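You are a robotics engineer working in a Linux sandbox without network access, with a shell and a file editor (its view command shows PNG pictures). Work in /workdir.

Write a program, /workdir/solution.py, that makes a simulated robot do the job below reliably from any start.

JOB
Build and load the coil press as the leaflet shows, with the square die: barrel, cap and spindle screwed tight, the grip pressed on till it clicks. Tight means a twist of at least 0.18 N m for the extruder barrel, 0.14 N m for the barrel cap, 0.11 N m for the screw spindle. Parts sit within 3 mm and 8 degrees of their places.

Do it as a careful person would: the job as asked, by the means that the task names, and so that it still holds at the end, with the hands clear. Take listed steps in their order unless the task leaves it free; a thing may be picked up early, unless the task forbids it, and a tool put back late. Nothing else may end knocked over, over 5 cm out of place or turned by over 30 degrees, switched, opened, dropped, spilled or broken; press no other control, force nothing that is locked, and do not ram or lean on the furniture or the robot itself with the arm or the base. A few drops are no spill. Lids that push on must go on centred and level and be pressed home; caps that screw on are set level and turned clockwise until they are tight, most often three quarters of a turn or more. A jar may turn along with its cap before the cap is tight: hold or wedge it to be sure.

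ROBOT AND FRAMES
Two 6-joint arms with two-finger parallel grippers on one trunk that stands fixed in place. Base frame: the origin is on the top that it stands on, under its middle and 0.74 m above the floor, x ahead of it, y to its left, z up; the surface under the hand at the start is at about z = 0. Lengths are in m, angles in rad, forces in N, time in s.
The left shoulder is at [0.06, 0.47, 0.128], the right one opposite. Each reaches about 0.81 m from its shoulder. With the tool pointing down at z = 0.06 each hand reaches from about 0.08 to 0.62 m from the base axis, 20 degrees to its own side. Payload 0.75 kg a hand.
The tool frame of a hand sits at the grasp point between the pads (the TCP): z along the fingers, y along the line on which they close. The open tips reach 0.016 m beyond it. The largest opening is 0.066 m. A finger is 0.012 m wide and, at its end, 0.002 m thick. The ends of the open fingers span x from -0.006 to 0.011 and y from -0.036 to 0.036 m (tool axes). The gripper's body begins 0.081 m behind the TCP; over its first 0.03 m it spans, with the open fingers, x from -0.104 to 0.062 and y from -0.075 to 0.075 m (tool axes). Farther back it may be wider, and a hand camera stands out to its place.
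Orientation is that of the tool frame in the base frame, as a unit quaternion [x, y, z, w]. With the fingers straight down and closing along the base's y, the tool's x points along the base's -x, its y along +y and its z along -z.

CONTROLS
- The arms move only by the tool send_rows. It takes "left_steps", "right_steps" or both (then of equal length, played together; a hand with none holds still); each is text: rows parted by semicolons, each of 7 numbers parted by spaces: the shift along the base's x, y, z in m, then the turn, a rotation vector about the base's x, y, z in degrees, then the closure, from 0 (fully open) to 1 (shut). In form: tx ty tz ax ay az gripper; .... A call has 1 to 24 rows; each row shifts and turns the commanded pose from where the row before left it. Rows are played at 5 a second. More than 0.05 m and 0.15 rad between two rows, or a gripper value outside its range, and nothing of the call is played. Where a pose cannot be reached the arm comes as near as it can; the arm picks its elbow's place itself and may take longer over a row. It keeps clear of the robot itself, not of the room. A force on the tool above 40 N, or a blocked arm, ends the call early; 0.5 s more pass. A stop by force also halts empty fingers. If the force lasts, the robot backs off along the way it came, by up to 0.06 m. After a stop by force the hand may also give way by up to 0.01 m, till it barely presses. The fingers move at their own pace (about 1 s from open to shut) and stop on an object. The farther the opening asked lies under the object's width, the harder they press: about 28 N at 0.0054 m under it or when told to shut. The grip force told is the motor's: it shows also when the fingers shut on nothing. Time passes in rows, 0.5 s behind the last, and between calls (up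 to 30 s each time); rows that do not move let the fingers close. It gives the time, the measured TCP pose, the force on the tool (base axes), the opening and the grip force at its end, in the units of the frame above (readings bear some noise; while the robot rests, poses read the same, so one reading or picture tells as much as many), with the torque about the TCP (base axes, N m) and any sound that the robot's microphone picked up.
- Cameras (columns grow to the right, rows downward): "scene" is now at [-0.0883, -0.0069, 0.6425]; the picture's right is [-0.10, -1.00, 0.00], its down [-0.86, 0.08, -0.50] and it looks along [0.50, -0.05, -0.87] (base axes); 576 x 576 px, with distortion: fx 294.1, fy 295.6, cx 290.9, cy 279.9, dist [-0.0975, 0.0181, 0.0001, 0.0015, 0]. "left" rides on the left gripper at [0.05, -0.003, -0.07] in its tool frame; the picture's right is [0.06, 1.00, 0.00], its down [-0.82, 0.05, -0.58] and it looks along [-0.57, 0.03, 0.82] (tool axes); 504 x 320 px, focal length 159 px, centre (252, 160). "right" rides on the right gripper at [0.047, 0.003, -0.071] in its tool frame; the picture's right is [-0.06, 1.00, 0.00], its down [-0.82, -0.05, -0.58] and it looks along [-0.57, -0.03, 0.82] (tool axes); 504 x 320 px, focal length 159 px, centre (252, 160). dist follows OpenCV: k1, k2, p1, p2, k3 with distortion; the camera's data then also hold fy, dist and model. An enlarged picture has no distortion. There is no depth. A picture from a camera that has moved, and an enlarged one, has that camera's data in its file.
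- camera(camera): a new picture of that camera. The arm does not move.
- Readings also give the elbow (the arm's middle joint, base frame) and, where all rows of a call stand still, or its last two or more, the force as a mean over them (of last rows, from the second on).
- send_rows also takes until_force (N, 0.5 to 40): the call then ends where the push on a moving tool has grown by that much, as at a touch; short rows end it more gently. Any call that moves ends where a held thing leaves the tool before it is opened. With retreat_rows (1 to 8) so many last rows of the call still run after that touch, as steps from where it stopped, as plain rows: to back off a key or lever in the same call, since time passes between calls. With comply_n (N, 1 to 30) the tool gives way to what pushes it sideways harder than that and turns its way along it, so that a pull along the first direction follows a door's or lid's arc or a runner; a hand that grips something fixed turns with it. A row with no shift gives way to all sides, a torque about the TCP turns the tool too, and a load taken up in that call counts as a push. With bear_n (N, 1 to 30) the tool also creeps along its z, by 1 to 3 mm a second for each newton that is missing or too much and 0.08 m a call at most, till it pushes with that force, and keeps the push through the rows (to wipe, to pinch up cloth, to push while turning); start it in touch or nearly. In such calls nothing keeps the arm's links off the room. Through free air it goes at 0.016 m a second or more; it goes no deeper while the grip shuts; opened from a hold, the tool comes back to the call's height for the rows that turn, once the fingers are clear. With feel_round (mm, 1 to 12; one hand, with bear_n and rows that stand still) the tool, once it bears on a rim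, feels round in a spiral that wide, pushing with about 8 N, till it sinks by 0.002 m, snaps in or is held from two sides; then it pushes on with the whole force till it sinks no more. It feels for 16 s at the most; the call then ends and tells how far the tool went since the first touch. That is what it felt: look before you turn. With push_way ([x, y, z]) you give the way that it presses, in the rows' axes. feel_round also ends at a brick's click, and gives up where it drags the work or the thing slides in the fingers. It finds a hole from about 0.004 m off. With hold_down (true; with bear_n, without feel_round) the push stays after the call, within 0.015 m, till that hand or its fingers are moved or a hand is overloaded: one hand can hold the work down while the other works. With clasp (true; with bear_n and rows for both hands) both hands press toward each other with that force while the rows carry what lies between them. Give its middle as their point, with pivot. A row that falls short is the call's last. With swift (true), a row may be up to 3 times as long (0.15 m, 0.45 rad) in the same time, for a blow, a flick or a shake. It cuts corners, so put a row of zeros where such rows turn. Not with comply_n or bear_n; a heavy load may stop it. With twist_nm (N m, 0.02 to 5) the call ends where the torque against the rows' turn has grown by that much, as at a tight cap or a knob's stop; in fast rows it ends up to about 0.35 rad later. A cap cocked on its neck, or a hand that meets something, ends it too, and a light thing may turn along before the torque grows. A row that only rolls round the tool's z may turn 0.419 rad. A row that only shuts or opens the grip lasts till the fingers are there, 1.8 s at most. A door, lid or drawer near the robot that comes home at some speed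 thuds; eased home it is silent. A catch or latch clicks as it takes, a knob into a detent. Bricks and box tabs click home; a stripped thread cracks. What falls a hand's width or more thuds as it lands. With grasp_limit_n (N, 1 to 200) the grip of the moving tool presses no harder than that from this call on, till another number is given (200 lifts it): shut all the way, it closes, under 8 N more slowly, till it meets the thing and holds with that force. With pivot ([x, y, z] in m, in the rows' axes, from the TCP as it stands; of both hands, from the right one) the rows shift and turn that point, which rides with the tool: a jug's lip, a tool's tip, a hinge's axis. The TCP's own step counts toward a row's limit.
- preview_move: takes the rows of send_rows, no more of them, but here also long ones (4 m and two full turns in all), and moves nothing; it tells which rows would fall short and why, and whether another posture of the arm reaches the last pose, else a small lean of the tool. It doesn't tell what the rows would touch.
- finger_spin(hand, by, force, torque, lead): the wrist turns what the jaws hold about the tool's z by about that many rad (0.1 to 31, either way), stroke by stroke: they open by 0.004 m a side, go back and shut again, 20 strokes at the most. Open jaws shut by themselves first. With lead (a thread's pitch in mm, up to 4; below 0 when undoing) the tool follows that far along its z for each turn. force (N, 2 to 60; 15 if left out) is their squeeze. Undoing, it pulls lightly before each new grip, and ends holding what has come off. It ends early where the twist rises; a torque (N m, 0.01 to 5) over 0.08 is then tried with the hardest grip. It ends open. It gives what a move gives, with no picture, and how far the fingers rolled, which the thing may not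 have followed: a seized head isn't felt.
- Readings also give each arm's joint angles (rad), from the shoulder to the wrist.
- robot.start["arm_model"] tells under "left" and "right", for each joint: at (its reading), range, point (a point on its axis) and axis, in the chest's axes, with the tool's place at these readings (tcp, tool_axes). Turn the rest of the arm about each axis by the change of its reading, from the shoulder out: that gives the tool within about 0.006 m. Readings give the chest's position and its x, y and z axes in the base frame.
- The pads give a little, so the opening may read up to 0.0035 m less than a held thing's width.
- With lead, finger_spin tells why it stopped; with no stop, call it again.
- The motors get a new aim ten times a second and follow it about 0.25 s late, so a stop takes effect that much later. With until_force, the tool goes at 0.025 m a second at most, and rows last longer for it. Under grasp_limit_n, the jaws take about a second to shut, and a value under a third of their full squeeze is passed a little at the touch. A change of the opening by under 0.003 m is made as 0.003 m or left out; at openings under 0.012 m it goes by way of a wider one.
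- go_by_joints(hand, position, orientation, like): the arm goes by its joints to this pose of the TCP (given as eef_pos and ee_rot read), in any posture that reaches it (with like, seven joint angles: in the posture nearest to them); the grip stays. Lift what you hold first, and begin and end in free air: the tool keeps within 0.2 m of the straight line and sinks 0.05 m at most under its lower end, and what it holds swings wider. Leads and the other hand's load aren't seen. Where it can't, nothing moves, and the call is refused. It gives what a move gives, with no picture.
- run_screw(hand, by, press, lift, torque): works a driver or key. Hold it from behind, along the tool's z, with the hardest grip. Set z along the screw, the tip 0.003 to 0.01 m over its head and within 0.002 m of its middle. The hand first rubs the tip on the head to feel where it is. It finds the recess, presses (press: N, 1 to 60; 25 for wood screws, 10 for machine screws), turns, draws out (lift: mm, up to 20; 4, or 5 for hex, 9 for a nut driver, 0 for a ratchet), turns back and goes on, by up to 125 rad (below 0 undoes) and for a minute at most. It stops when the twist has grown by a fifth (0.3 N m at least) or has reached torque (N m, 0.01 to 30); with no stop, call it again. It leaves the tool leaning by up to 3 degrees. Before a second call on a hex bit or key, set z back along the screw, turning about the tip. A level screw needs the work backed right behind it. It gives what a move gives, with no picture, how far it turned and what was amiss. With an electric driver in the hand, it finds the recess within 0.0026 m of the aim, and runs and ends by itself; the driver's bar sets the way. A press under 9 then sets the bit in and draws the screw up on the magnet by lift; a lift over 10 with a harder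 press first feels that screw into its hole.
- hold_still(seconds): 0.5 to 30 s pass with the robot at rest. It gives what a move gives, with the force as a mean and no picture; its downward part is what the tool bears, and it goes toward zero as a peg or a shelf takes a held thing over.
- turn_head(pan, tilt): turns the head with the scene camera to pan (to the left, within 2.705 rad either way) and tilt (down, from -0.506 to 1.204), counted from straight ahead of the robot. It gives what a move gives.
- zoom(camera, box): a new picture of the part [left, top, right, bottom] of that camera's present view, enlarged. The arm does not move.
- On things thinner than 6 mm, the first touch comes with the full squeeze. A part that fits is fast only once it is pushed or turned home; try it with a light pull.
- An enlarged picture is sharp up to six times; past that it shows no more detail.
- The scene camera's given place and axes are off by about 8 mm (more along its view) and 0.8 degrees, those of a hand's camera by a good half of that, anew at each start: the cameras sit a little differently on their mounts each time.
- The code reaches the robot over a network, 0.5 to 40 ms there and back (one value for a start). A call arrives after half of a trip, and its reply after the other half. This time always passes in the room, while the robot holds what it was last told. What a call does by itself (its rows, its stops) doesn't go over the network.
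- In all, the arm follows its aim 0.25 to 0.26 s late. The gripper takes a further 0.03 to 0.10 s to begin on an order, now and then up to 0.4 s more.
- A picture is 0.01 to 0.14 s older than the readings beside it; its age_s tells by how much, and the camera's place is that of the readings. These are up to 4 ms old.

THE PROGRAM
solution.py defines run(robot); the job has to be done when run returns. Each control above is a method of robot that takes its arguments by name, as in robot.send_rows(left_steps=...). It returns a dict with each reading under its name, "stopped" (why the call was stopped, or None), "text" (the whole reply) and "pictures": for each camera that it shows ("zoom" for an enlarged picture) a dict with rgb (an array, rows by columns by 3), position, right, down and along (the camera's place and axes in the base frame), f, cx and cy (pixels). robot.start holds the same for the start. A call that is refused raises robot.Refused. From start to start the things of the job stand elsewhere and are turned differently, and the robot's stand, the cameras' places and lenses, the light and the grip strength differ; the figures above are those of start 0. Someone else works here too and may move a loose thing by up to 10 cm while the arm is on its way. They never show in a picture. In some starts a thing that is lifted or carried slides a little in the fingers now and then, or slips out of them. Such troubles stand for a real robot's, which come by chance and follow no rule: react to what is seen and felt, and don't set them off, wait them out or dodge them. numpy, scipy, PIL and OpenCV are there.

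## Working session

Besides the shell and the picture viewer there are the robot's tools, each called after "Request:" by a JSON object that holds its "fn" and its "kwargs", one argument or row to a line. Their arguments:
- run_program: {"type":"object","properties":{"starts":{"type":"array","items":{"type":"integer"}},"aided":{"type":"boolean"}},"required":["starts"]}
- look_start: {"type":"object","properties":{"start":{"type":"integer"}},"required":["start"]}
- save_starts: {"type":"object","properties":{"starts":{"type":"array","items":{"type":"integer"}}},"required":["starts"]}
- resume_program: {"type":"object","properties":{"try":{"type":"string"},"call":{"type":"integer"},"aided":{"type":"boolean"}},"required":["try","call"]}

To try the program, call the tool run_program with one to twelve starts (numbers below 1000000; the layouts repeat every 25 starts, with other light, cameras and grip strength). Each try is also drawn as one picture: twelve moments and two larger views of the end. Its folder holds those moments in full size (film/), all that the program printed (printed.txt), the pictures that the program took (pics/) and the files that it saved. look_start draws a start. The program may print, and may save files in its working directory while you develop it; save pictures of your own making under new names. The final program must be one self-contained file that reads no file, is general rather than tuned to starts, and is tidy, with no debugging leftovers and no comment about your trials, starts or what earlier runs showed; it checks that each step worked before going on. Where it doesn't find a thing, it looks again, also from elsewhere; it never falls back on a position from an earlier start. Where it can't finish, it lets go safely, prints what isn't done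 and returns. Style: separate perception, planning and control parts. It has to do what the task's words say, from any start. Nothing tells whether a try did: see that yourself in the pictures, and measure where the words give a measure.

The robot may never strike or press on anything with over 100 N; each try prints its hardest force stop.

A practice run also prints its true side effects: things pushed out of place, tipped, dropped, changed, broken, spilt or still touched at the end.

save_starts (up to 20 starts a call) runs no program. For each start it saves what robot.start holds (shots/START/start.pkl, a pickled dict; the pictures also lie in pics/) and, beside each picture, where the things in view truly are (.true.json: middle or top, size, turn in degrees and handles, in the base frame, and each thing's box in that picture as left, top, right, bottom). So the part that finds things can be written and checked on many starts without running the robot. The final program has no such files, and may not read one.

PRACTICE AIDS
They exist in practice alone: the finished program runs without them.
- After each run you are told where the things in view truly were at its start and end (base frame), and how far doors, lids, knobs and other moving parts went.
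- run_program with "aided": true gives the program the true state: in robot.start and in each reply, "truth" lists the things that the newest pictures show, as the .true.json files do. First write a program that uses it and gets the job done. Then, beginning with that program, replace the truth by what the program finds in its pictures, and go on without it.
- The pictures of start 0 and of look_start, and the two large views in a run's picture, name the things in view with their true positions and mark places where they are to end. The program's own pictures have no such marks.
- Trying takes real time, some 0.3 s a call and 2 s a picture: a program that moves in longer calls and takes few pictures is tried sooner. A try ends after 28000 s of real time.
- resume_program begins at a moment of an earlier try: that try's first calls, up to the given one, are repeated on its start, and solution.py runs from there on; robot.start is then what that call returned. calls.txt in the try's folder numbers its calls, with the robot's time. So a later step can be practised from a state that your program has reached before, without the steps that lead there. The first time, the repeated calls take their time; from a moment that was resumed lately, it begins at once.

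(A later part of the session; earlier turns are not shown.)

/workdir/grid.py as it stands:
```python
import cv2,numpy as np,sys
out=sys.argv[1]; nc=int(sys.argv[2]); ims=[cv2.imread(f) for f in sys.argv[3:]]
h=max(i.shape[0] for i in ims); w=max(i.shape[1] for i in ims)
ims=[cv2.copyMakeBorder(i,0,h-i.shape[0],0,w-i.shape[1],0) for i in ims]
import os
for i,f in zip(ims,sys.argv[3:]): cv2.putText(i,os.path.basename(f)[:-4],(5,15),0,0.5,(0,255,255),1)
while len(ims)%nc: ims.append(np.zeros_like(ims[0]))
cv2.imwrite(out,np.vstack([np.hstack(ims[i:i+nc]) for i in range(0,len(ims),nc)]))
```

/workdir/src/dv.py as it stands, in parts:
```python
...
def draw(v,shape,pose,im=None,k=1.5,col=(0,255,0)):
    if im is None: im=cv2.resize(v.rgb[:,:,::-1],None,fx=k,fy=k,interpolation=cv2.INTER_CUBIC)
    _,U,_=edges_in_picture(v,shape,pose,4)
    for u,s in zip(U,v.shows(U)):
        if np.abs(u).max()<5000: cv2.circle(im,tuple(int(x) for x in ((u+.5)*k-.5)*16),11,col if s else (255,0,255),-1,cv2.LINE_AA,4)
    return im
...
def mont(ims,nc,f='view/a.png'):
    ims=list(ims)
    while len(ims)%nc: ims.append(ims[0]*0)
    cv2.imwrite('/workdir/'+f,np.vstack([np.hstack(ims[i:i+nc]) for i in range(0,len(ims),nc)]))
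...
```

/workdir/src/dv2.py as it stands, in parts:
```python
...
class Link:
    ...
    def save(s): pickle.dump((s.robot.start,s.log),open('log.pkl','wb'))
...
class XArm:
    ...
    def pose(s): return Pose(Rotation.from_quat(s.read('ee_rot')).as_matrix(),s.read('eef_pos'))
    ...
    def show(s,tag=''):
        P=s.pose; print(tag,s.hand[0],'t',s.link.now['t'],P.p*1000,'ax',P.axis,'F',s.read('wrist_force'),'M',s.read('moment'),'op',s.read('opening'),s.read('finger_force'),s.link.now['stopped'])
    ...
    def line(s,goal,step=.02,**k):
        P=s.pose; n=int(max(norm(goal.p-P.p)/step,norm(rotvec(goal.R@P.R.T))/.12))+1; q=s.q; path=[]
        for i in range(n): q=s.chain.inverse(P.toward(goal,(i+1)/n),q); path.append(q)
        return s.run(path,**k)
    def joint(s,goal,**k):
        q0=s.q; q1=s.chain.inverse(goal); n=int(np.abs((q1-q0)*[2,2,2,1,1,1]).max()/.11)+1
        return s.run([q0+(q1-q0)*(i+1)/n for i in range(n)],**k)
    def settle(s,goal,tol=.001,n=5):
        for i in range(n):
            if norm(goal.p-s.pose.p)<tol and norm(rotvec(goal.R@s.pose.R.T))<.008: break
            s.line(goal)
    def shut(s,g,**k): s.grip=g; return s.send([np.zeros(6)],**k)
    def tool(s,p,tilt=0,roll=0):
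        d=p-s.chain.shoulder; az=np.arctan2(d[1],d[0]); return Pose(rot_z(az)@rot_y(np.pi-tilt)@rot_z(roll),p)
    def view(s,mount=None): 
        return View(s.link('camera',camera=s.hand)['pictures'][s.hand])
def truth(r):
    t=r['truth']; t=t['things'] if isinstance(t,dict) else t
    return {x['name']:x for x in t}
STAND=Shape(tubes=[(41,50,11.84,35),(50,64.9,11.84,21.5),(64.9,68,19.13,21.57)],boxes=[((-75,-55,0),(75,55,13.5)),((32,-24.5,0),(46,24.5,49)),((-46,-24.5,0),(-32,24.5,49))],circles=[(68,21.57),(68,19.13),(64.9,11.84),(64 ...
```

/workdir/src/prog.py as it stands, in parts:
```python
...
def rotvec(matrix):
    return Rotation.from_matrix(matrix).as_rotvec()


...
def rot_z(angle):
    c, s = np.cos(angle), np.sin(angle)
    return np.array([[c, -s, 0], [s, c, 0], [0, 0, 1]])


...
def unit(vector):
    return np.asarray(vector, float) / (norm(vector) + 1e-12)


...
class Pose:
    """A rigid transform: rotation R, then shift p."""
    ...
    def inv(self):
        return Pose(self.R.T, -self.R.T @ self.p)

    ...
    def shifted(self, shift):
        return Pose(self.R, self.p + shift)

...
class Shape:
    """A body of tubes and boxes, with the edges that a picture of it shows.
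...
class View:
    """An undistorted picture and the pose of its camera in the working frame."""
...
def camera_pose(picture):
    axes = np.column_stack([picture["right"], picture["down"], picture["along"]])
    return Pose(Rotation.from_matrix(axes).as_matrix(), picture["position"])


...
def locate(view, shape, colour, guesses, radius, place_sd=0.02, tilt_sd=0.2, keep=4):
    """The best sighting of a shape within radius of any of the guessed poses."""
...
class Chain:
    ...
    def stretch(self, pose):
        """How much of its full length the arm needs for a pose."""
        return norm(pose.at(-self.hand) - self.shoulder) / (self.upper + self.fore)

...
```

View /workdir/runs/009_start0/film.png

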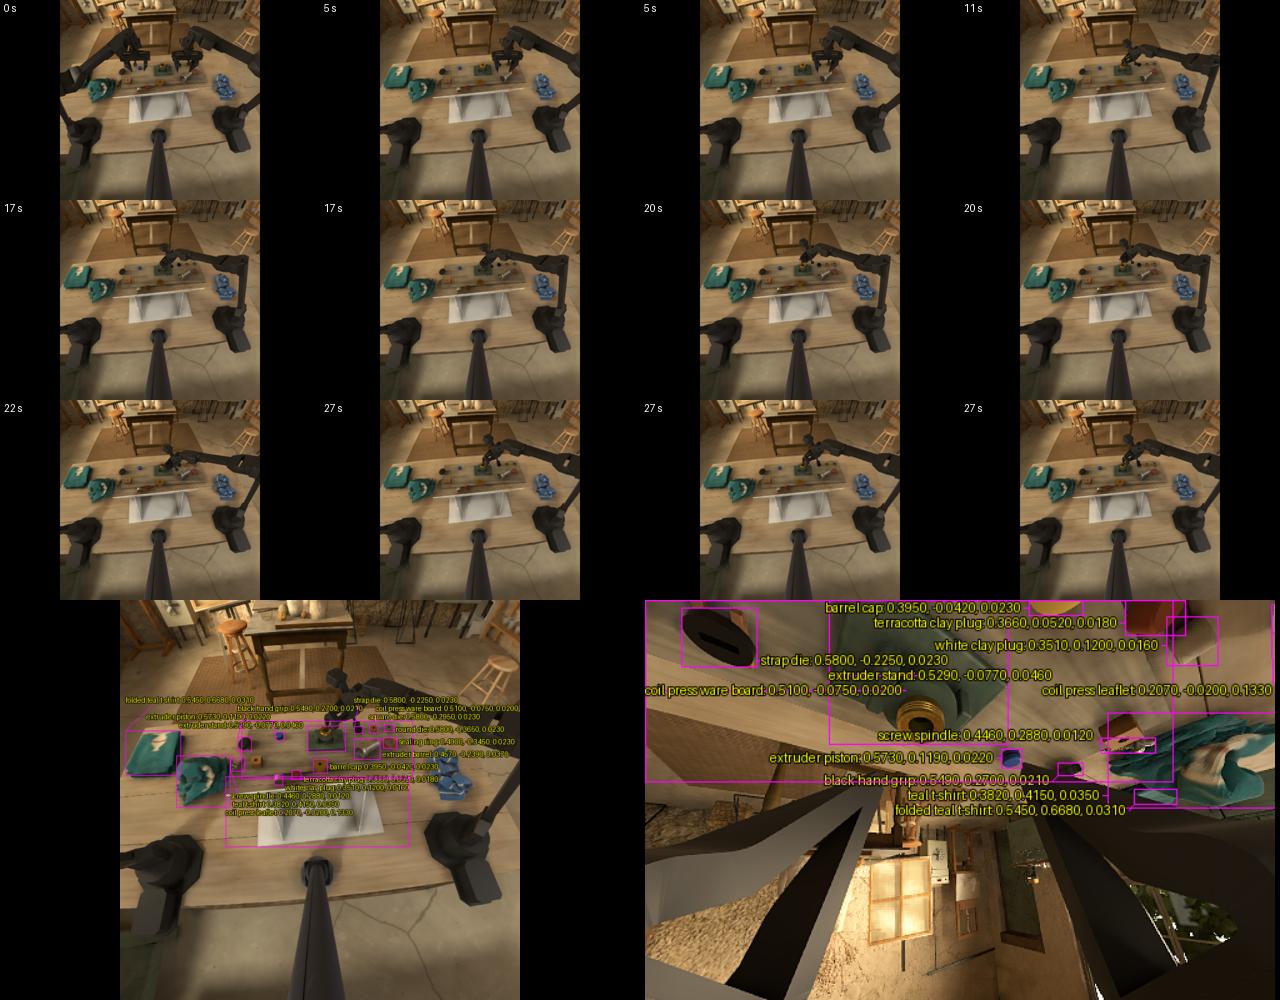

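```bash
cd /workdir; ls runs/009_start0/pics runs/009_start0; python grid.py view/a.png 2 runs/009_start0/v1.png runs/009_start0/pics/*right.png
```

```text
runs/009_start0:
calls.txt
film
film.png
log.pkl
pics
printed.txt
solution.py
v1.png

runs/009_start0/pics:
000_left.json
000_left.png
000_right.json
000_right.png
000_scene.json
000_scene.png
010_right.json
010_right.png
017_right.json
017_right.png
022_right.json
022_right.png
023_scene.json
023_scene.png
025_scene.json
025_scene.png
```

View /workdir/view/a.png

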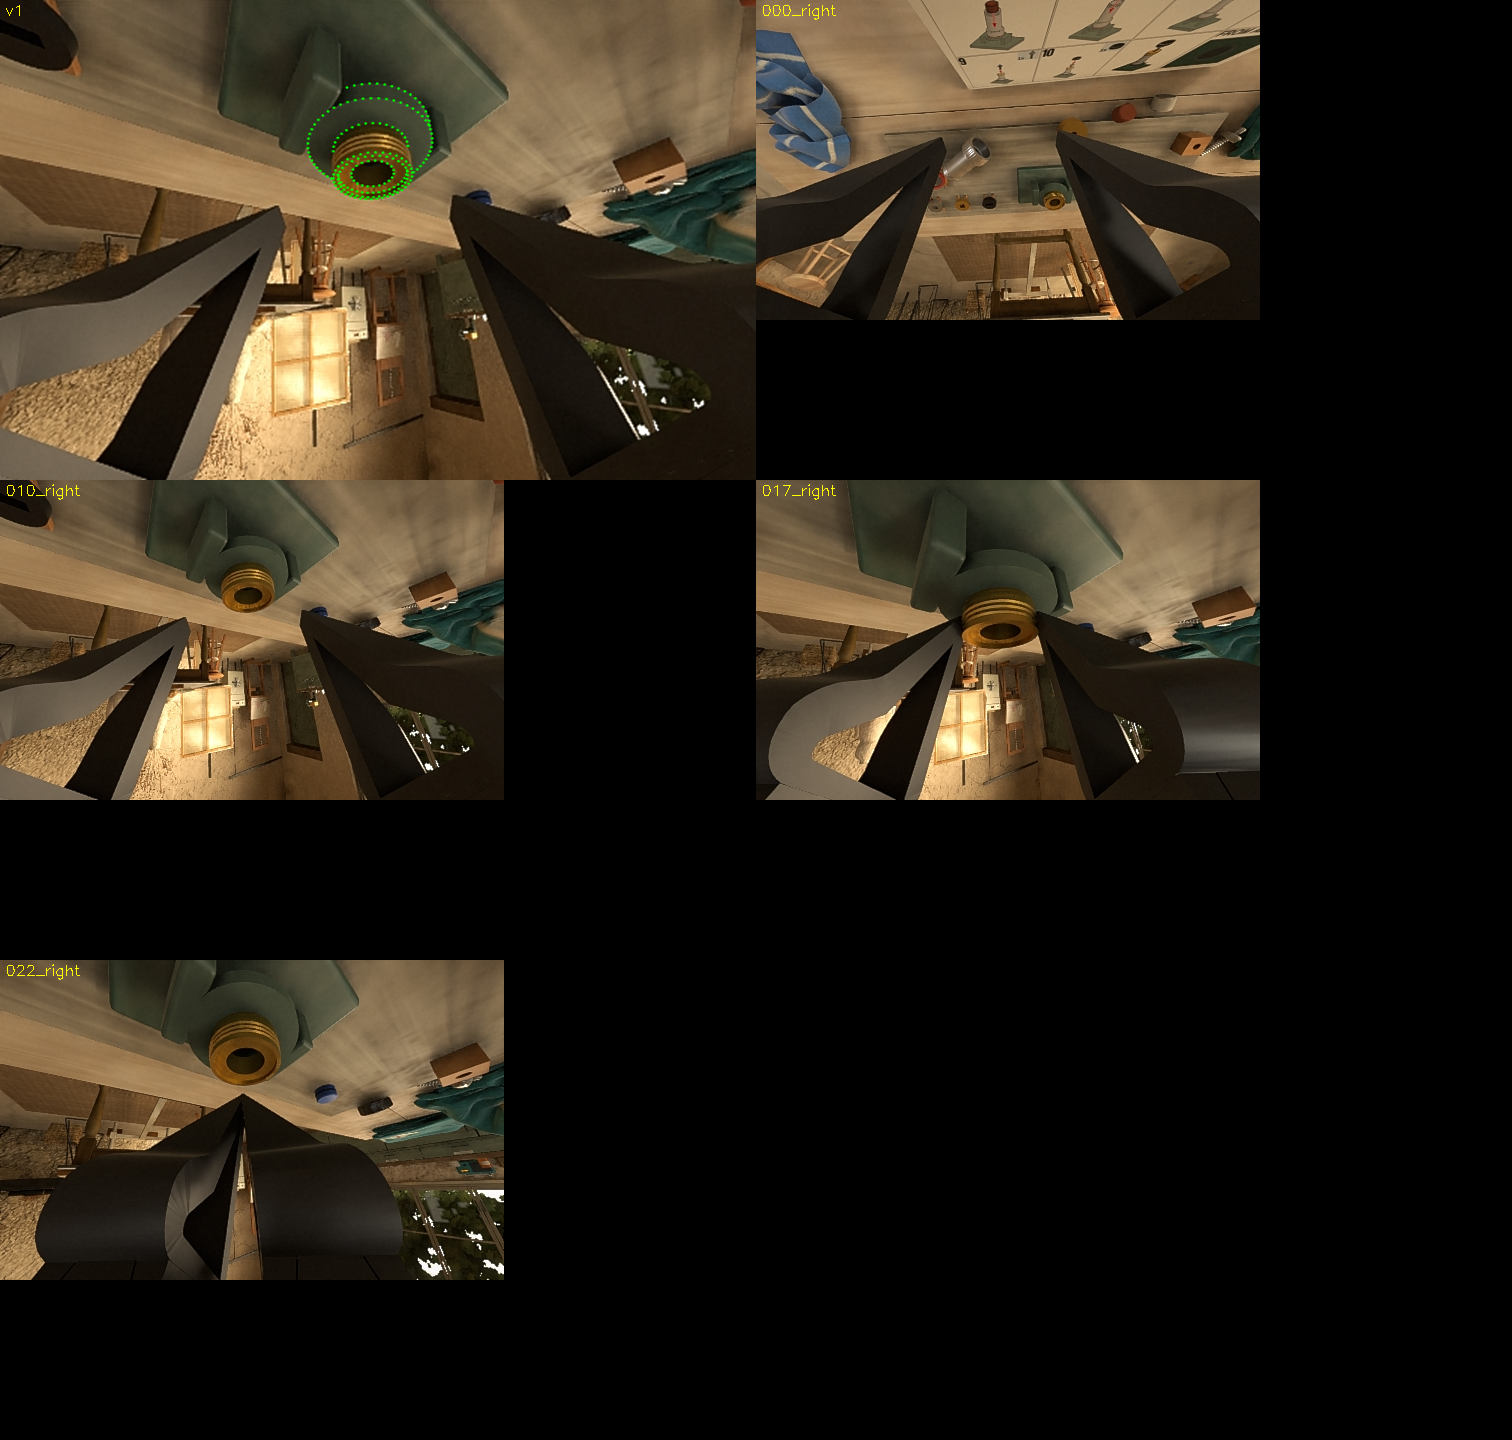

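```bash
cd /workdir
python - <<'E'
import json,numpy as np
for s in range(25):
    T={}
    for c in ('scene','left','right'):
        for x in json.load(open(f'shots/{s}/pics/000_{c}.true.json'))['things']: T[x['name']]=x
    f=lambda n:(' %.2f,%5.2f'%tuple(T[n]['centre'][:2]) if n in T else ' '*11)
    st=T['extruder stand']
    print('%2d'%s,'stand',f('extruder stand'),'%4d'%st['yaw'],'tilt',st['tilt'],'z%.3f'%st['centre'][2],'dR %.2f dL %.2f'%(np.hypot(st['centre'][0]-.06,st['centre'][1]+.47),np.hypot(st['centre'][0]-.06,st['centre'][1]-.47)),'bar',f('extruder barrel'),'cap',f('barrel cap'),'ter',f('terracotta clay plug'),'wh',f('white clay plug'),'pis',f('extruder piston'),'board',f('coil press ware board'),T['coil press ware board']['yaw'])
E
```

```text
 0 stand  0.53,-0.07   90 tilt 0 z0.046 dR 0.61 dL 0.72 bar  0.44,-0.26 cap  0.40,-0.04 ter  0.37, 0.05 wh  0.35, 0.12 pis  0.57, 0.12 board  0.51,-0.07 90.0
 1 stand  0.53,-0.07   90 tilt 0 z0.046 dR 0.61 dL 0.72 bar  0.40,-0.27 cap  0.67, 0.17 ter  0.39,-0.02 wh  0.51, 0.12 pis  0.40, 0.11 board  0.51,-0.07 90.0
 2 stand  0.53,-0.07   90 tilt 0 z0.046 dR 0.61 dL 0.72 bar  0.39,-0.33 cap  0.48, 0.14 ter  0.67, 0.05 wh  0.40,-0.12 pis  0.61, 0.04 board  0.51,-0.07 90.0
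 3 stand  0.53,-0.07   88 tilt 0 z0.046 dR 0.62 dL 0.72 bar  0.37,-0.28 cap  0.50, 0.07 ter  0.60, 0.07 wh  0.43, 0.00 pis  0.42, 0.06 board  0.51,-0.07 88.0
 4 stand  0.55,-0.07   91 tilt 0 z0.046 dR 0.63 dL 0.73 bar  0.37,-0.24 cap  0.41, 0.09 ter  0.43,-0.03 wh  0.61, 0.04 pis  0.54, 0.12 board  0.53,-0.07 91.0
 5 stand  0.54,-0.03  -88 tilt 0 z0.046 dR 0.64 dL 0.69 bar  0.40,-0.33 cap  0.65, 0.14 ter  0.48, 0.12 wh  0.42, 0.05 pis  0.58, 0.15 board  0.51,-0.07 90.0
 6 stand  0.55,-0.06   88 tilt 0 z0.046 dR 0.64 dL 0.72 bar  0.44,-0.23 cap  0.53, 0.12 ter  0.41, 0.12 wh  0.38, 0.05 pis  0.64, 0.10 board  0.53,-0.06 88.0
 7 stand  0.53,-0.07   90 tilt 0 z0.046 dR 0.61 dL 0.72 bar  0.41,-0.32 cap  0.39,-0.13 ter  0.56, 0.08 wh  0.36, 0.14 pis  0.63, 0.07 board  0.51,-0.07 90.0
 8 stand  0.17,-0.03  -90 tilt 0 z0.046 dR 0.46 dL 0.51 bar  0.02, 0.28 cap  0.33,-0.17 ter  0.24,-0.21 wh  0.13,-0.14 pis  0.03,-0.18 board  0.19,-0.03 -90.0
 9 stand  0.53,-0.07   90 tilt 0 z0.046 dR 0.61 dL 0.72 bar  0.41,-0.40 cap  0.67, 0.17 ter  0.37, 0.08 wh  0.35,-0.03 pis  0.53, 0.12 board  0.51,-0.07 90.0
10 stand  0.48,-0.11  155 tilt 0 z0.046 dR 0.55 dL 0.71 bar  0.65,-0.33 cap  0.41, 0.11 ter  0.68, 0.03 wh  0.42, 0.03 pis  0.50, 0.05 board  0.51,-0.07 90.0
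11 stand  0.53,-0.09  -75 tilt 0 z0.046 dR 0.61 dL 0.73 bar  0.41,-0.24 cap  0.64, 0.15 ter  0.38,-0.14 wh  0.40,-0.04 pis  0.47, 0.14 board  0.51,-0.07 90.0
12 stand  0.55,-0.07  -95 tilt 0 z0.046 dR 0.64 dL 0.73 bar  0.50,-0.45 cap  0.47, 0.07 ter  0.43,-0.03 wh  0.38,-0.00 pis  0.55, 0.08 board  0.51,-0.07 90.0
13 stand  0.15,-0.05 -111 tilt 0 z0.046 dR 0.43 dL 0.53 bar  0.21, 0.12 cap  0.03,-0.27 ter  0.29, 0.00 wh  0.31,-0.11 pis  0.15,-0.20 board  0.19,-0.03 -90.0
14 stand  0.55,-0.07   91 tilt 0 z0.046 dR 0.63 dL 0.73 bar  0.41,-0.24 cap  0.68, 0.10 ter  0.43,-0.08 wh  0.61, 0.14 pis  0.39, 0.13 board  0.53,-0.07 91.0
15 stand  0.60, 0.15   -8 tilt 1 z0.045 dR 0.82 dL 0.63 bar  0.40,-0.24 cap  0.44, 0.12 ter  0.35, 0.06 wh  0.64, 0.03 pis  0.44, 0.00 board  0.51,-0.07 89.0
16 stand  0.53,-0.07   90 tilt 0 z0.046 dR 0.61 dL 0.72 bar  0.41,-0.29 cap  0.49, 0.06 ter  0.42, 0.01 wh  0.39, 0.15 pis  0.49, 0.16 board  0.51,-0.07 90.0
17 stand  0.46,-0.14  168 tilt 0 z0.046 dR 0.52 dL 0.73 bar  0.39,-0.33 cap  0.47, 0.15 ter  0.41, 0.01 wh  0.41, 0.13 pis  0.66, 0.04 board  0.51,-0.07 90.0
18 stand  0.55,-0.07   96 tilt 0 z0.046 dR 0.63 dL 0.73 bar  0.45,-0.30 cap  0.41, 0.12 ter  0.62, 0.07 wh  0.41,-0.04 pis  0.52, 0.14 board  0.53,-0.08 96.0
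19 stand  0.52,-0.05  -28 tilt 0 z0.046 dR 0.62 dL 0.70 bar  0.40,-0.25 cap  0.42, 0.13 ter  0.36,-0.12 wh  0.64, 0.16 pis  0.35,-0.05 board  0.51,-0.07 90.0
20 stand  0.53,-0.07   90 tilt 0 z0.046 dR 0.61 dL 0.72 bar  0.44,-0.28 cap  0.68, 0.12 ter  0.56, 0.05 wh  0.40, 0.13 pis  0.40, 0.03 board  0.51,-0.07 90.0
21 stand  0.53,-0.07   90 tilt 0 z0.046 dR 0.61 dL 0.72 bar  0.41,-0.22 cap  0.60, 0.10 ter  0.47, 0.12 wh  0.41, 0.13 pis  0.37, 0.04 board  0.51,-0.07 90.0
22 stand  0.53,-0.07   90 tilt 0 z0.046 dR 0.61 dL 0.72 bar  0.39,-0.27 cap  0.43, 0.05 ter  0.43,-0.04 wh  0.36, 0.15 pis  0.60, 0.17 board  0.51,-0.07 90.0
23 stand  0.51,-0.10  -80 tilt 0 z0.046 dR 0.59 dL 0.73 bar  0.49,-0.23 cap  0.41, 0.03 ter  0.41,-0.12 wh  0.53, 0.14 pis  0.61, 0.11 board  0.50,-0.07 91.0
24 stand  0.53,-0.07   90 tilt 0 z0.046 dR 0.61 dL 0.72 bar  0.37,-0.28 cap  0.41, 0.05 ter  0.39,-0.02 wh  0.67, 0.10 pis  0.65, 0.16 board  0.51,-0.07 90.0
```

```bash
cd /workdir; cat > solution.py <<'E'
import sys; sys.path.insert(0,'/workdir/src')
from dv2 import *
def run(robot):
    L=Link(robot); R=XArm(L,'right'); A=XArm(L,'left'); T=truth(robot.start)
    A.joint(A.tool(np.array([.3,.55,.3])))
    t=T['extruder stand']; S=Pose(rot_z(np.radians(t['yaw'])),[*t['centre'][:2],.012])
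    tilt=.4
    G=R.tool(S.at(.066),tilt); print(R.chain.stretch(G))
    R.joint(G.shifted(-G.axis*.05+Z*.05)); R.settle(G.shifted(-G.axis*.06)); R.show()
    v=R.view(); s=locate(v,STAND,'brass',[S],.03); print(s.pose.p*1000,s.pose.axis,s.edges)
    G=R.tool(s.pose.at(.0545),tilt); G=G.shifted(-G.axis*.014-G.R[:,0]*.002)
    R.settle(G.shifted(-G.axis*.03)); R.settle(G); R.show('at'); R.shut(1); R.show('shut'); R.view()
    d=unit((R.chain.shoulder-G.p)*[1,1,0]); 
    for i in range(14):
        P=R.pose; r=R.line(Pose(G.R,[*(P.p+d*.015)[:2],G.p[2]]),.005); R.show('pull')
        if r['stopped']: break
    R.view()
    R.shut(0); R.show('open')
    R.line(R.pose.shifted(Z*.1)); 
    L.save()
E
```

```text
(no output)
```

Request:
{"fn": "run_program", "kwargs": {
  "starts": [9],
  "aided": true
}}

```text
start 9: the program ran to its end; ended at 25 s after 23 calls; force stops 1, the hardest at 40 N; side effects: none; picture: runs/010_start9/film.png
truly, at the start (base frame, m): extruder stand middle [0.53, -0.075, 0.046], turned 90.0 degrees; sealing ring middle [0.49, -0.345, 0.023], turned 90.0 degrees; square die middle [0.58, -0.295, 0.023], turned 90.0 degrees; terracotta clay plug middle [0.366, 0.079, 0.018], turned -86.0 degrees; white clay plug middle [0.353, -0.031, 0.016], turned -88.0 degrees; extruder piston middle [0.529, 0.118, 0.022], turned 167.0 degrees; extruder barrel middle [0.406, -0.397, 0.036], turned -83.0 degrees; barrel cap middle [0.669, 0.166, 0.011], turned 14.0 degrees; screw spindle middle [0.481, 0.269, 0.017], turned 105.0 degrees; black hand grip middle [0.591, 0.23, 0.022], turned 100.0 degrees; coil press leaflet middle [0.223, -0.061, 0.133], turned 89.0 degrees; strap die middle [0.58, -0.225, 0.023], turned 90.0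 degrees; coil press ware board middle [0.51, -0.075, 0.02], turned 90.0 degrees; round die middle [0.58, -0.365, 0.023], turned 90.0 degrees; blue towel middle [0.323, -0.541, 0.019], its own corners [[0.266, -0.623, 0.001], [0.216, -0.476, 0.002], [0.312, -0.466, 0.029], [0.437, -0.581, 0.001]], 25% lying open; teal t-shirt middle [0.382, 0.415, 0.035], its own corners (two of the hem, then the upper outer ends) [[0.462, 0.409, 0.002], [0.383, 0.389, 0.001], [0.364, 0.513, 0.001], [0.442, 0.342, 0.003]], the middle of its top edge [0.289, 0.467, 0.002], 18% lying open
truly, at the end (base frame, m): extruder stand middle [0.521, -0.082, 0.046], turned 90.0 degrees; sealing ring middle [0.489, -0.346, 0.023], turned 90.0 degrees; square die middle [0.579, -0.296, 0.023], turned 90.0 degrees; terracotta clay plug middle [0.365, 0.078, 0.018], turned -86.0 degrees; white clay plug middle [0.353, -0.031, 0.016], turned -88.0 degrees; extruder piston middle [0.528, 0.117, 0.022], turned 167.0 degrees; extruder barrel middle [0.411, -0.397, 0.035], turned -20.0 degrees; barrel cap middle [0.669, 0.166, 0.011], turned 14.0 degrees; screw spindle middle [0.481, 0.268, 0.017], turned 101.0 degrees; black hand grip middle [0.59, 0.229, 0.022], turned 100.0 degrees; coil press ware board middle [0.509, -0.076, 0.02], turned 90.0 degrees; strap die middle [0.579, -0.226, 0.023], turned 90.0 degrees; coil press leaflet middle [0.223, -0.061, 0.133], turned 89.0 degrees; teal t-shirt middle [0.382, 0.415, 0.035], its own corners (two of the hem, then the upper outer ends) [[0.462, 0.409, 0.002], [0.383, 0.389, 0.001], [0.364, 0.513, 0.001], [0.442, 0.342, 0.003]], the middle of its top edge [0.289, 0.467, 0.002], 18% lying open; round die middle [0.579, -0.366, 0.023], turned 90.0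 degrees; folded teal t-shirt middle [0.545, 0.668, 0.031], turned 91.0 degrees
0.9121502259228587
 r t 10.8 [512.  -89.3 133.2] ax [ 0.3   0.26 -0.92] F [18.2, 15.9, 2.5] M [-0.24, 0.29, -0.04] op 0.0659 0.0 None
[539.21 -70.11   8.64] [-0.05  0.05  1.  ] 0.6534254216971201
at r t 18.8 [534.7 -68.6  78.9] ax [ 0.3   0.26 -0.92] F [16.0, 12.3, 13.0] M [0.24, 0.43, -0.17] op 0.0659 0.0 None
shut r t 20.4 [534.5 -68.6  79.3] ax [ 0.3   0.26 -0.92] F [17.5, 13.4, 13.0] M [0.04, 0.55, -0.17] op 0.0554 32.8 None
pull r t 21.9 [525.6 -75.   80.4] ax [ 0.32  0.26 -0.91] F [29.5, 25.4, 4.0] M [-0.14, 0.16, -0.01] op 0.0554 32.2 None
pull r t 22.4 [525.2 -75.4  80.5] ax [ 0.32  0.26 -0.91] F [-12.2, -10.7, -6.7] M [0.24, -0.35, -0.01] op 0.0554 32.2 stopped in row 1 (right hand): the force on the tool passed its limit at 40 N (the readings are from after the stop); the commanded pose is now the measured one
open r t 23.4 [524.9 -75.2  80.5] ax [ 0.32  0.27 -0.91] F [-1.2, -1.2, -1.2] M [-0.19, 0.13, -0.04] op 0.0659 0.0 None
```

```bash
cd /workdir; cat exp/a9.py; echo ------; cat exp/a8.py | head -60; echo -----; cat runs/007_start8/solution.py
```

```text
import sys,glob; sys.path.insert(0,'/workdir/src')
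from dev import *
d=sorted(glob.glob('runs/*'))[-1]
D=pickle.load(open(d+'/D.pkl','rb')); st,log=pickle.load(open(d+'/log.pkl','rb')); c=Chain(st,'right')
def fq(r):
    R1=c.fk(np.array(r['right_joint angles'])[REAL])[1]; R2=Rot.from_quat(r['right_ee_rot']).as_matrix()
    return c.ik(np.array(r['right_eef_pos']),rot(rv(R2@R1.T)*.3)@R1)
QC=np.array([x[0] for x in D]); Q=np.array([fq(x[2]) for x in D]); QJ=np.array([np.array(x[2]['right_joint angles'])[REAL] for x in D]); print((Q-QJ).mean(0)*1000,(Q-QJ).std(0)*1000)
im=np.full((900,1500,3),255,np.uint8)
for j in range(6):
    ox,oy=(j%3)*500+250,(j//3)*450+225; x=QC[:,j]-QC[:,j].mean(); y=(QC-Q)[:,j]; y=y-y.mean(); kx=230/np.abs(x).max(); ky=200/np.abs(y).max()
    P=np.c_[ox+x*kx,oy-y*ky].astype(int)
    for i in range(1,len(P)): cv2.arrowedLine(im,tuple(P[i-1]),tuple(P[i]),(255,0,0) if D[i][1]==1 else (0,0,255),1,cv2.LINE_AA,0,6/max(6,np.linalg.norm(P[i]-P[i-1])))
    cv2.putText(im,'j%d x+-%.0f y+-%.1f mean %.1f'%(j,np.abs(x).max()*1e3,np.abs(y).max()*1e3,(QC-Q)[:,j].mean()*1e3),(ox-240,oy-205),0,0.5,(0,0,0))
cv2.imwrite('view/a.png',im)
from scipy.optimize import least_squares
def sim(x,qc,k):
    b,o,a=x; f=0; out=[]
    for i in range(len(qc)):
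        if i: f=np.clip(f+(qc[i]-qc[i-1])*a,-b,b)
        out.append(qc[i]-o-f)
    return np.array(out)
Pq=[]
for j in range(6):
    s=least_squares(lambda x:(sim(x,QC[:,j],0)-QJ[:,j])[8:],[.008,0,1],x_scale=[.01,.01,1],diff_step=1e-2); print(j,s.x*[1000,1000,1],s.fun.std()*1000, np.corrcoef(s.fun[1:],s.fun[:-1])[0,1].round(2)); Pq.append(sim(s.x,QC[:,j],0))
Pq=np.array(Pq).T
e=np.array([np.r_[(c.fk(a)[0]-c.fk(b)[0])*1000,np.degrees(rv(c.fk(a)[1]@c.fk(b)[1].T))] for a,b in zip(Pq,QJ)])[8:]
print(e[:72].std(0),e[80:].std(0),np.diff(e,axis=0).std(0))
print(np.array([(c.fk(b)[0]-x[2]['right_eef_pos'])*1000 for x,b in zip(D,QJ)]).std(0))
for i in range(40,45): print(D[i][2]['right_eef_pos'],D[i][2]['right_joint angles'],D[i][2]['right_elbow'])
for i in range(81,88): print((e[i]).round(1))
------
import sys; sys.path.insert(0,'/workdir/src')
from dev import *; from vis0 import *
from scipy.optimize import least_squares
D=pickle.load(open('runs/007_start8/D.pkl','rb')); M,m=pickle.load(open('exp/mount8.pkl','rb'))
E=[(r['right_opening'],View(z,M,m)) for t,r,z in D if t in('fing','fingz') and r['right_opening']>0.01]
print([e[0] for e in E])
def lines(x,op):
    x=x/1000; T1=[x[0],x[1],x[2]]; T2=[x[3],x[4],x[5]]; C=[x[6],x[7],-.04]; A0=[x[8],x[9],x[2]]; A1=[x[10],x[11],-.015]
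    L=np.array([[T1,T2],[T2,C],[A0,A1],[T1,A0]]); L[:,:,1]+=op/2
    return np.vstack([L,L*[1,-1,1]])
def pts(x,op):
    L=lines(x,op); P=[];T=[]
    for (a,b),n in zip(L,[12,40,30,3]*2):
        k=np.linspace(.1,.9,n) if n>3 else np.linspace(.4,.6,n); P.append(a+k[:,None]*(b-a)); T.append(np.tile((b-a)/np.linalg.norm(b-a),(n,1)))
    return np.vstack(P),np.vstack(T)
x=np.array([8.5,0,16,-1.1,0,15.6,-17,1,8.5,1.5,16,18.])
for sig in (12,10,8,6,4,3,2,1.5,1,1):
    obs=[]
    for op,v in E:
        P,T=pts(x,op); u,n=normals(v,P,T); d,w=v.edges(u,n,sig); obs.append((u+n*d[:,None],n,w))
    f=lambda y:np.r_[np.concatenate([((v.project(pts(y,op)[0])-u)*n).sum(1)*w for (op,v),(u,n,w) in zip(E,obs)]),(y-x)*0.3]
    s=least_squares(f,x,loss='cauchy',f_scale=sig/2); x=s.x
print(x,np.median(np.abs(s.fun[np.abs(s.fun)>0])))
ims=[]
for op,v in (E[0],E[1],E[6],E[7]):
    im=cv2.resize(v.rgb[:,:,::-1],None,fx=1.5,fy=1.5)
    for u in v.project(pts(x,op)[0]): cv2.circle(im,tuple(int(a) for a in ((u+.5)*1.5-.5)*16),12,(0,255,0),-1,cv2.LINE_AA,4)
    ims.append(im)
mont(ims,2)
-----
import sys; sys.path.insert(0,'/workdir/src')
from dev import *
def run(robot):
    b=Bot(robot); D=[]
    try:
        T=truth(robot.start); h='right'; S=np.array(T['extruder stand']['centre'])+[0,0,0.02]
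        c0=robot.start['pictures'][h]; p,R=b.pose(h); mt={k:R.T@(c0[k]-(p if k=='position' else 0)) for k in ['position','right','down','along']}
        def cam():
            p,R=b.pose(h); c=dict(c0); c.update({k:R@v+(p if k=='position' else 0) for k,v in mt.items()}); return c
        def snap(tag,k=2):
            z=zoom_at(b,h,cam(),S,k) if k>1 else b.call('camera',camera=h)['pictures'][h]
            D.append((tag,b.last,z))
        b.move('left',[0.25,0.35,0.25],DOWN)
        b.move(h,[0.33,-0.27,0.1],DOWN)
        for g in [0,0.2,0.4,0.6,0.8,1,0]:
            b.rows(h,[0,0,0],[0,0,0],6,g); snap('fing',1)
            z=b.call('zoom',camera=h,box=[168,95,336,201.67])['pictures']['zoom']; D.append(('fingz',b.last,z))
        b.move(h,[0.33,-0.27,0.17],DOWN)
        b.move(h,[S[0],S[1],0.17],DOWN); b.move(h,[S[0],S[1],0.125],DOWN)
        jmove(b,h,[0,0,0,0,0,-2.4],20)
        for i in range(9): snap('roll'); jmove(b,h,[0,0,0,0,0,0.45],4)
        jmove(b,h,[0,0,0,0,0,-1.65],14)
        b.move(h,[S[0]-0.025,S[1],0.135],DOWN)
        for j,st in enumerate([0.005,0.012,0.008,0.012,0.006,0.012]):
            for s in [1]*4+[-1]*8+[1]*4:
                dq=np.zeros(6); dq[j]=s*st; jmove(b,h,dq); snap(('step',j,s*st))
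        for dx,dy,z,yaw,tx,ty in [(-.05,0,.15,0,0,0),(0,.05,.15,-1.5,0,0),(0,-.05,.15,1.5,0,0),(0,-.08,.15,1.0,.6,0),(0,-.12,.13,1.5,.9,0),(0.03,0.0,.14,0,0,.4),(-.03,-.03,.25,0.5,0,0),(-.03,0.04,.14,0,-.3,0)]:
            p,R=b.pose(h); b.move(h,[p[0],p[1],0.18],R)
            b.move(h,[S[0]+dx,S[1]+dy,z],Rx(tx)@Ry(ty)@Rz(yaw)@DOWN); snap('view')
    finally: b.save(); pickle.dump(D,open('D.pkl','wb'))
```

```bash
cd /workdir; python grid.py view/a.png 3 runs/010_start9/pics/0*right.png shots/3/pics/000_left.png shots/4/pics/000_right.png shots/5/pics/000_left.png
```

```text
(no output)
```

View /workdir/view/a.png

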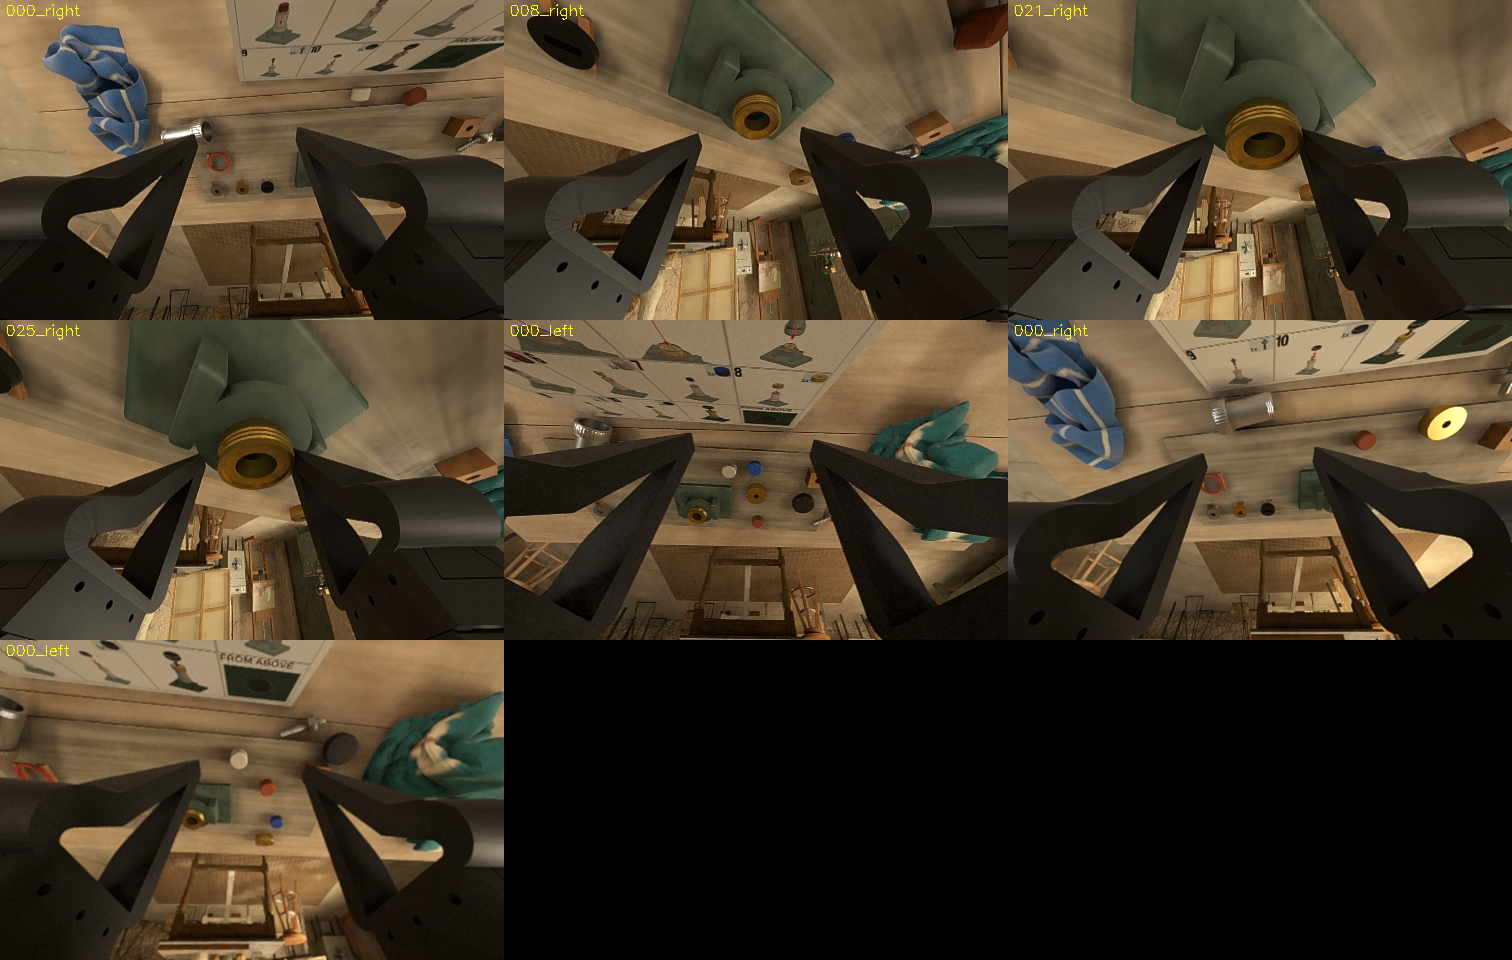

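```bash
cd /workdir; cat > exp/d1.py <<'E'
import sys; sys.path.insert(0,'/workdir/src')
from dv import *
def fingers(op):
    T1,T2,C,A0,A1=np.array([(8.6,0.03,15.97),(-1.26,-0.1,15.58),(-20.65,5.38,-40),(8.64,1.6,15.97),(14.89,15.31,-15)])+[0,500*op,0]
    L=np.array([(T1,T2),(T2,C),(A0,A1),(T1,A0)])
    return Shape(lines=np.vstack([L,L*[1,-1,1]]),boxes=[((0,0,0),(.1,.1,.1))])
ims=[]
for s in range(25):
    st=pickle.load(open(f'shots/{s}/start.pkl','rb'))
    for h in ('left','right'):
        pic=st['pictures'][h]; tool=Pose(Rotation.from_quat(st[h+'_ee_rot']).as_matrix(),st[h+'_eef_pos'])
        M=tool.inv@camera_pose(pic); v=View(pic,M); sh=fingers(st[h+'_opening'])
        r=locate(v,sh,None,[Pose()],.012,.006,.008)
        M2=r.pose.inv@M
        print(s,h[0],'f %.0f'%pic['f'],'dist' in pic,M.p*1000,(M2.p-M.p)*1000,np.degrees(rotvec(r.pose.R)),'%.2f'%r.edges)
        ims.append(draw(v,sh,r.pose,k=.75))
mont(ims[:24],4)
E
python exp/d1.py
```

```text
0 l f 159 False [ 50.26  -4.15 -70.36] [-9.32  5.9   0.25] [ 0.03 -0.07  0.19] 0.86
0 r f 159 False [ 47.72   3.73 -70.95] [0.71 3.5  4.38] [ 0.11  0.18 -0.2 ] 0.96
1 l f 159 False [ 46.53  -3.88 -72.36] [3.69 1.34 5.38] [-0.   -0.   -0.38] 0.79
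1 r f 159 False [ 48.62   3.23 -70.94] [-5.79 -0.6  -2.26] [-0.16  0.07  0.06] 0.69
2 l f 159 False [ 46.89  -4.01 -72.27] [-3.9   3.71  2.79] [ 0.2   0.03 -0.21] 0.96
2 r f 159 False [ 48.46   3.37 -70.94] [-2.18 -0.83 -0.72] [ 0.03  0.16 -0.05] 0.97
3 l f 159 False [ 47.99  -1.47 -72.23] [-7.83 -0.39 -0.36] [-0.22  0.02  0.17] 0.70
3 r f 159 False [ 46.57   2.03 -71.25] [-4.9   4.54 -2.16] [0.   0.2  0.25] 0.97
4 l f 159 False [ 46.67  -2.17 -72.25] [-0.73 -0.43 -1.01] [-0.08  0.03  0.32] 0.93
4 r f 159 False [ 47.47   1.83 -71.14] [ 0.88  1.83 -0.02] [-0.06  0.07 -0.06] 0.98
5 l f 159 False [ 47.08  -1.62 -72.35] [-1.43 -1.87 -4.13] [ 0.21  0.05 -0.29] 0.92
5 r f 159 False [ 47.07   1.62 -70.94] [7.94 3.05 3.29] [ 0.27  0.01 -0.26] 0.95
6 l f 159 False [ 46.67  -3.87 -72.07] [ 1.81 -2.78  9.03] [ 0.12  0.1  -0.03] 0.93
6 r f 159 False [ 48.53   3.63 -71.04] [-2.14  0.94  0.44] [-0.02  0.07 -0.17] 0.79
7 l f 159 False [ 46.33  -3.37 -72.26] [ 8.43 -4.74 -1.94] [ 0.25  0.01 -0.15] 0.91
7 r f 159 False [ 48.62   2.37 -70.82] [-0.73  1.83 -5.46] [-0.02 -0.01 -0.16] 0.93
8 l f 159 False [ 46.03  -3.38 -72.36] [2.39 4.47 3.23] [0.13 0.12 0.2 ] 0.97
8 r f 159 False [ 48.77   2.97 -71.02] [ 0.01  2.28 -3.91] [-0.13  0.08  0.16] 0.92
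9 l f 159 False [ 46.03  -3.72 -72.37] [-0.86  0.25 -0.76] [ 0.14  0.1  -0.02] 0.91
9 r f 159 False [ 49.02   3.27 -70.83] [-0.25  0.69  1.44] [-0.13  0.13  0.49] 0.80
10 l f 159 False [ 46.58  -3.43 -72.08] [ 1.21 -0.75 -0.35] [0.07 0.03 0.02] 0.93
10 r f 159 False [ 48.62   2.93 -71.13] [2.2  3.09 2.07] [-0.06  0.12 -0.04] 0.98
11 l f 159 False [ 47.02  -3.68 -72.19] [ 4.88  4.47 -4.68] [ 0.11  0.05 -0.08] 0.98
11 r f 159 False [ 48.43   3.57 -71.13] [-3.51  4.38  6.22] [-0.04  0.04 -0.22] 0.97
12 l f 159 False [ 48.06  -3.83 -71.97] [-1.96  3.73  4.93] [ 0.04 -0.04  0.17] 0.92
12 r f 159 False [ 47.47   3.87 -71.15] [-4.04  1.5   0.71] [ 0.14  0.01 -0.05] 0.95
13 l f 159 False [ 46.23  -2.17 -72.25] [ 6.33  0.82 11.17] [0.19 0.13 0.05] 0.96
13 r f 159 False [ 48.17   1.73 -71.03] [-0.42 -1.36  3.52] [ 0.17  0.25 -0.32] 0.92
14 l f 159 False [ 46.68  -2.08 -72.05] [2.   3.6  1.73] [ 0.11  0.01 -0.  ] 0.92
14 r f 159 False [ 47.93   1.73 -70.73] [-1.08  0.39  2.06] [ 0.1  -0.   -0.08] 0.97
15 l f 159 False [ 48.98  -3.18 -72.05] [-4.95  1.63  3.5 ] [0.1  0.13 0.09] 0.94
15 r f 159 False [ 46.33   3.83 -70.96] [ 6.06 -0.6   2.85] [ 0.12 -0.03  0.02] 0.72
16 l f 159 False [ 48.83  -2.13 -72.44] [ 5.2  -1.72 -0.83] [-0.18 -0.06  0.22] 0.92
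16 r f 159 False [ 46.23   3.23 -70.75] [-2.09  4.02  0.42] [-0.1   0.1  -0.01] 0.91
17 l f 159 False [ 46.72  -4.47 -72.51] [5.64 0.05 2.7 ] [ 0.09 -0.02  0.02] 0.70
17 r f 159 False [ 48.86   3.57 -70.93] [-0.69  0.41  7.69] [ 0.14  0.04 -0.38] 0.91
18 l f 159 False [ 46.97  -4.02 -72.28] [-0.23  7.95 -0.09] [0.04 0.07 0.17] 0.92
18 r f 159 False [ 48.81   3.6  -70.68] [-1.52 -3.31 -3.49] [-0.2   0.1  -0.04] 0.97
19 l f 159 False [ 47.03  -1.61 -72.01] [ 1.93  0.01 -0.92] [-0.04  0.08  0.03] 0.78
19 r f 159 False [ 47.43   1.72 -71.43] [-1.79  3.55 -2.31] [-0.14  0.03 -0.02] 0.97
20 l f 159 False [ 46.15  -2.76 -72.5 ] [-3.04 -8.95  6.92] [ 0.09 -0.01 -0.18] 0.95
20 r f 159 False [ 48.22   1.87 -71.02] [-2.58 -1.78  6.11] [ 0.13  0.01 -0.1 ] 0.96
21 l f 159 False [ 48.78  -3.77 -72.35] [0.28 3.82 3.55] [0.01 0.04 0.05] 0.93
21 r f 159 False [ 46.96   3.73 -70.76] [ 1.76 -0.18  0.34] [-0.1  -0.06 -0.06] 0.97
22 l f 159 False [ 48.57  -4.37 -72.46] [-3.76  1.2   8.06] [0.14 0.07 0.05] 0.93
22 r f 159 False [ 46.97   4.43 -70.76] [-0.78 -6.76  3.56] [-0.02  0.13 -0.24] 0.96
23 l f 159 False [ 46.89  -1.81 -72.31] [ 4.01 -1.24 -3.07] [-0.13  0.09  0.19] 0.97
23 r f 159 False [ 47.56   1.83 -70.94] [-0.7   3.75  0.26] [ 0.07  0.07 -0.12] 0.96
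24 l f 159 False [ 46.38  -2.38 -72.16] [3.14 7.73 3.15] [ 0.05 -0.05  0.1 ] 0.92
24 r f 159 False [ 48.47   2.07 -71.03] [ 1.74 -3.25  9.27] [-0.03  0.04 -0.18] 0.93
```

```bash
cd /workdir; cat > exp/d1.py <<'E'
import sys; sys.path.insert(0,'/workdir/src')
from dv import *
def fingers(op):
    T1,T2,C,A0,A1=np.array([(8.6,0.03,15.97),(-1.26,-0.1,15.58),(-20.65,5.38,-40),(8.64,1.6,15.97),(14.89,15.31,-15)])+[0,500*op,0]
    L=np.array([(T1,T2),(T2,C),(A0,A1),(T1,A0)])
    return Shape(lines=np.vstack([L,L*[1,-1,1]]),boxes=[((0,0,0),(.1,.1,.1))])
ims=[]
for s in range(28):
    st=pickle.load(open(f'shots/{s}/start.pkl','rb'))
    for h in ('left','right'):
        pic=st['pictures'][h]; tool=Pose(Rotation.from_quat(st[h+'_ee_rot']).as_matrix(),st[h+'_eef_pos'])
        M=tool.inv@camera_pose(pic); v=View(pic,M); sh=fingers(st[h+'_opening'])
        t=time.time()
        r=locate(v,sh,None,[Pose(p=M.axis*d) for d in np.arange(-.018,.0181,.002)],.018,.006,.008,keep=5)
        M2=r.pose.inv@M
        if r.edges<.9 or (s,h[0]) in [(1,'r'),(3,'l'),(6,'r'),(9,'r'),(15,'r'),(17,'l'),(19,'l'),(1,'l')]:
            print(s,h[0],(M2.p-M.p)*1000,np.degrees(rotvec(r.pose.R)),'%.2f'%r.edges,round(time.time()-t,2))
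            ims.append(draw(v,sh,r.pose,k=1))
mont(ims[:12],3)
E
python exp/d1.py
```

```text
0 l [-9.32  5.88  0.31] [ 0.04 -0.06  0.2 ] 0.86 0.17
1 l [ 6.8  -2.   -3.13] [-0.14 -0.03  0.26] 0.93 0.12
1 r [-4.36 -0.66  5.64] [-0.18  0.16  0.08] 0.93 0.13
3 l [-8.89  0.96  4.2 ] [-0.    0.17 -0.11] 0.95 0.18
6 r [ 1.16  3.36 -6.39] [-0.09  0.12  0.11] 0.97 0.14
9 r [ 2.49  4.05 -7.12] [-0.    0.11 -0.19] 0.94 0.14
15 r [ 9.93 -2.75 -4.75] [ 0.17 -0.02 -0.07] 0.94 0.14
17 l [ 4.36  0.18 -5.37] [ 0.12 -0.06 -0.15] 0.93 0.14
19 l [ 5.7   2.31 -9.03] [-0.06  0.1   0.21] 0.98 0.14
```

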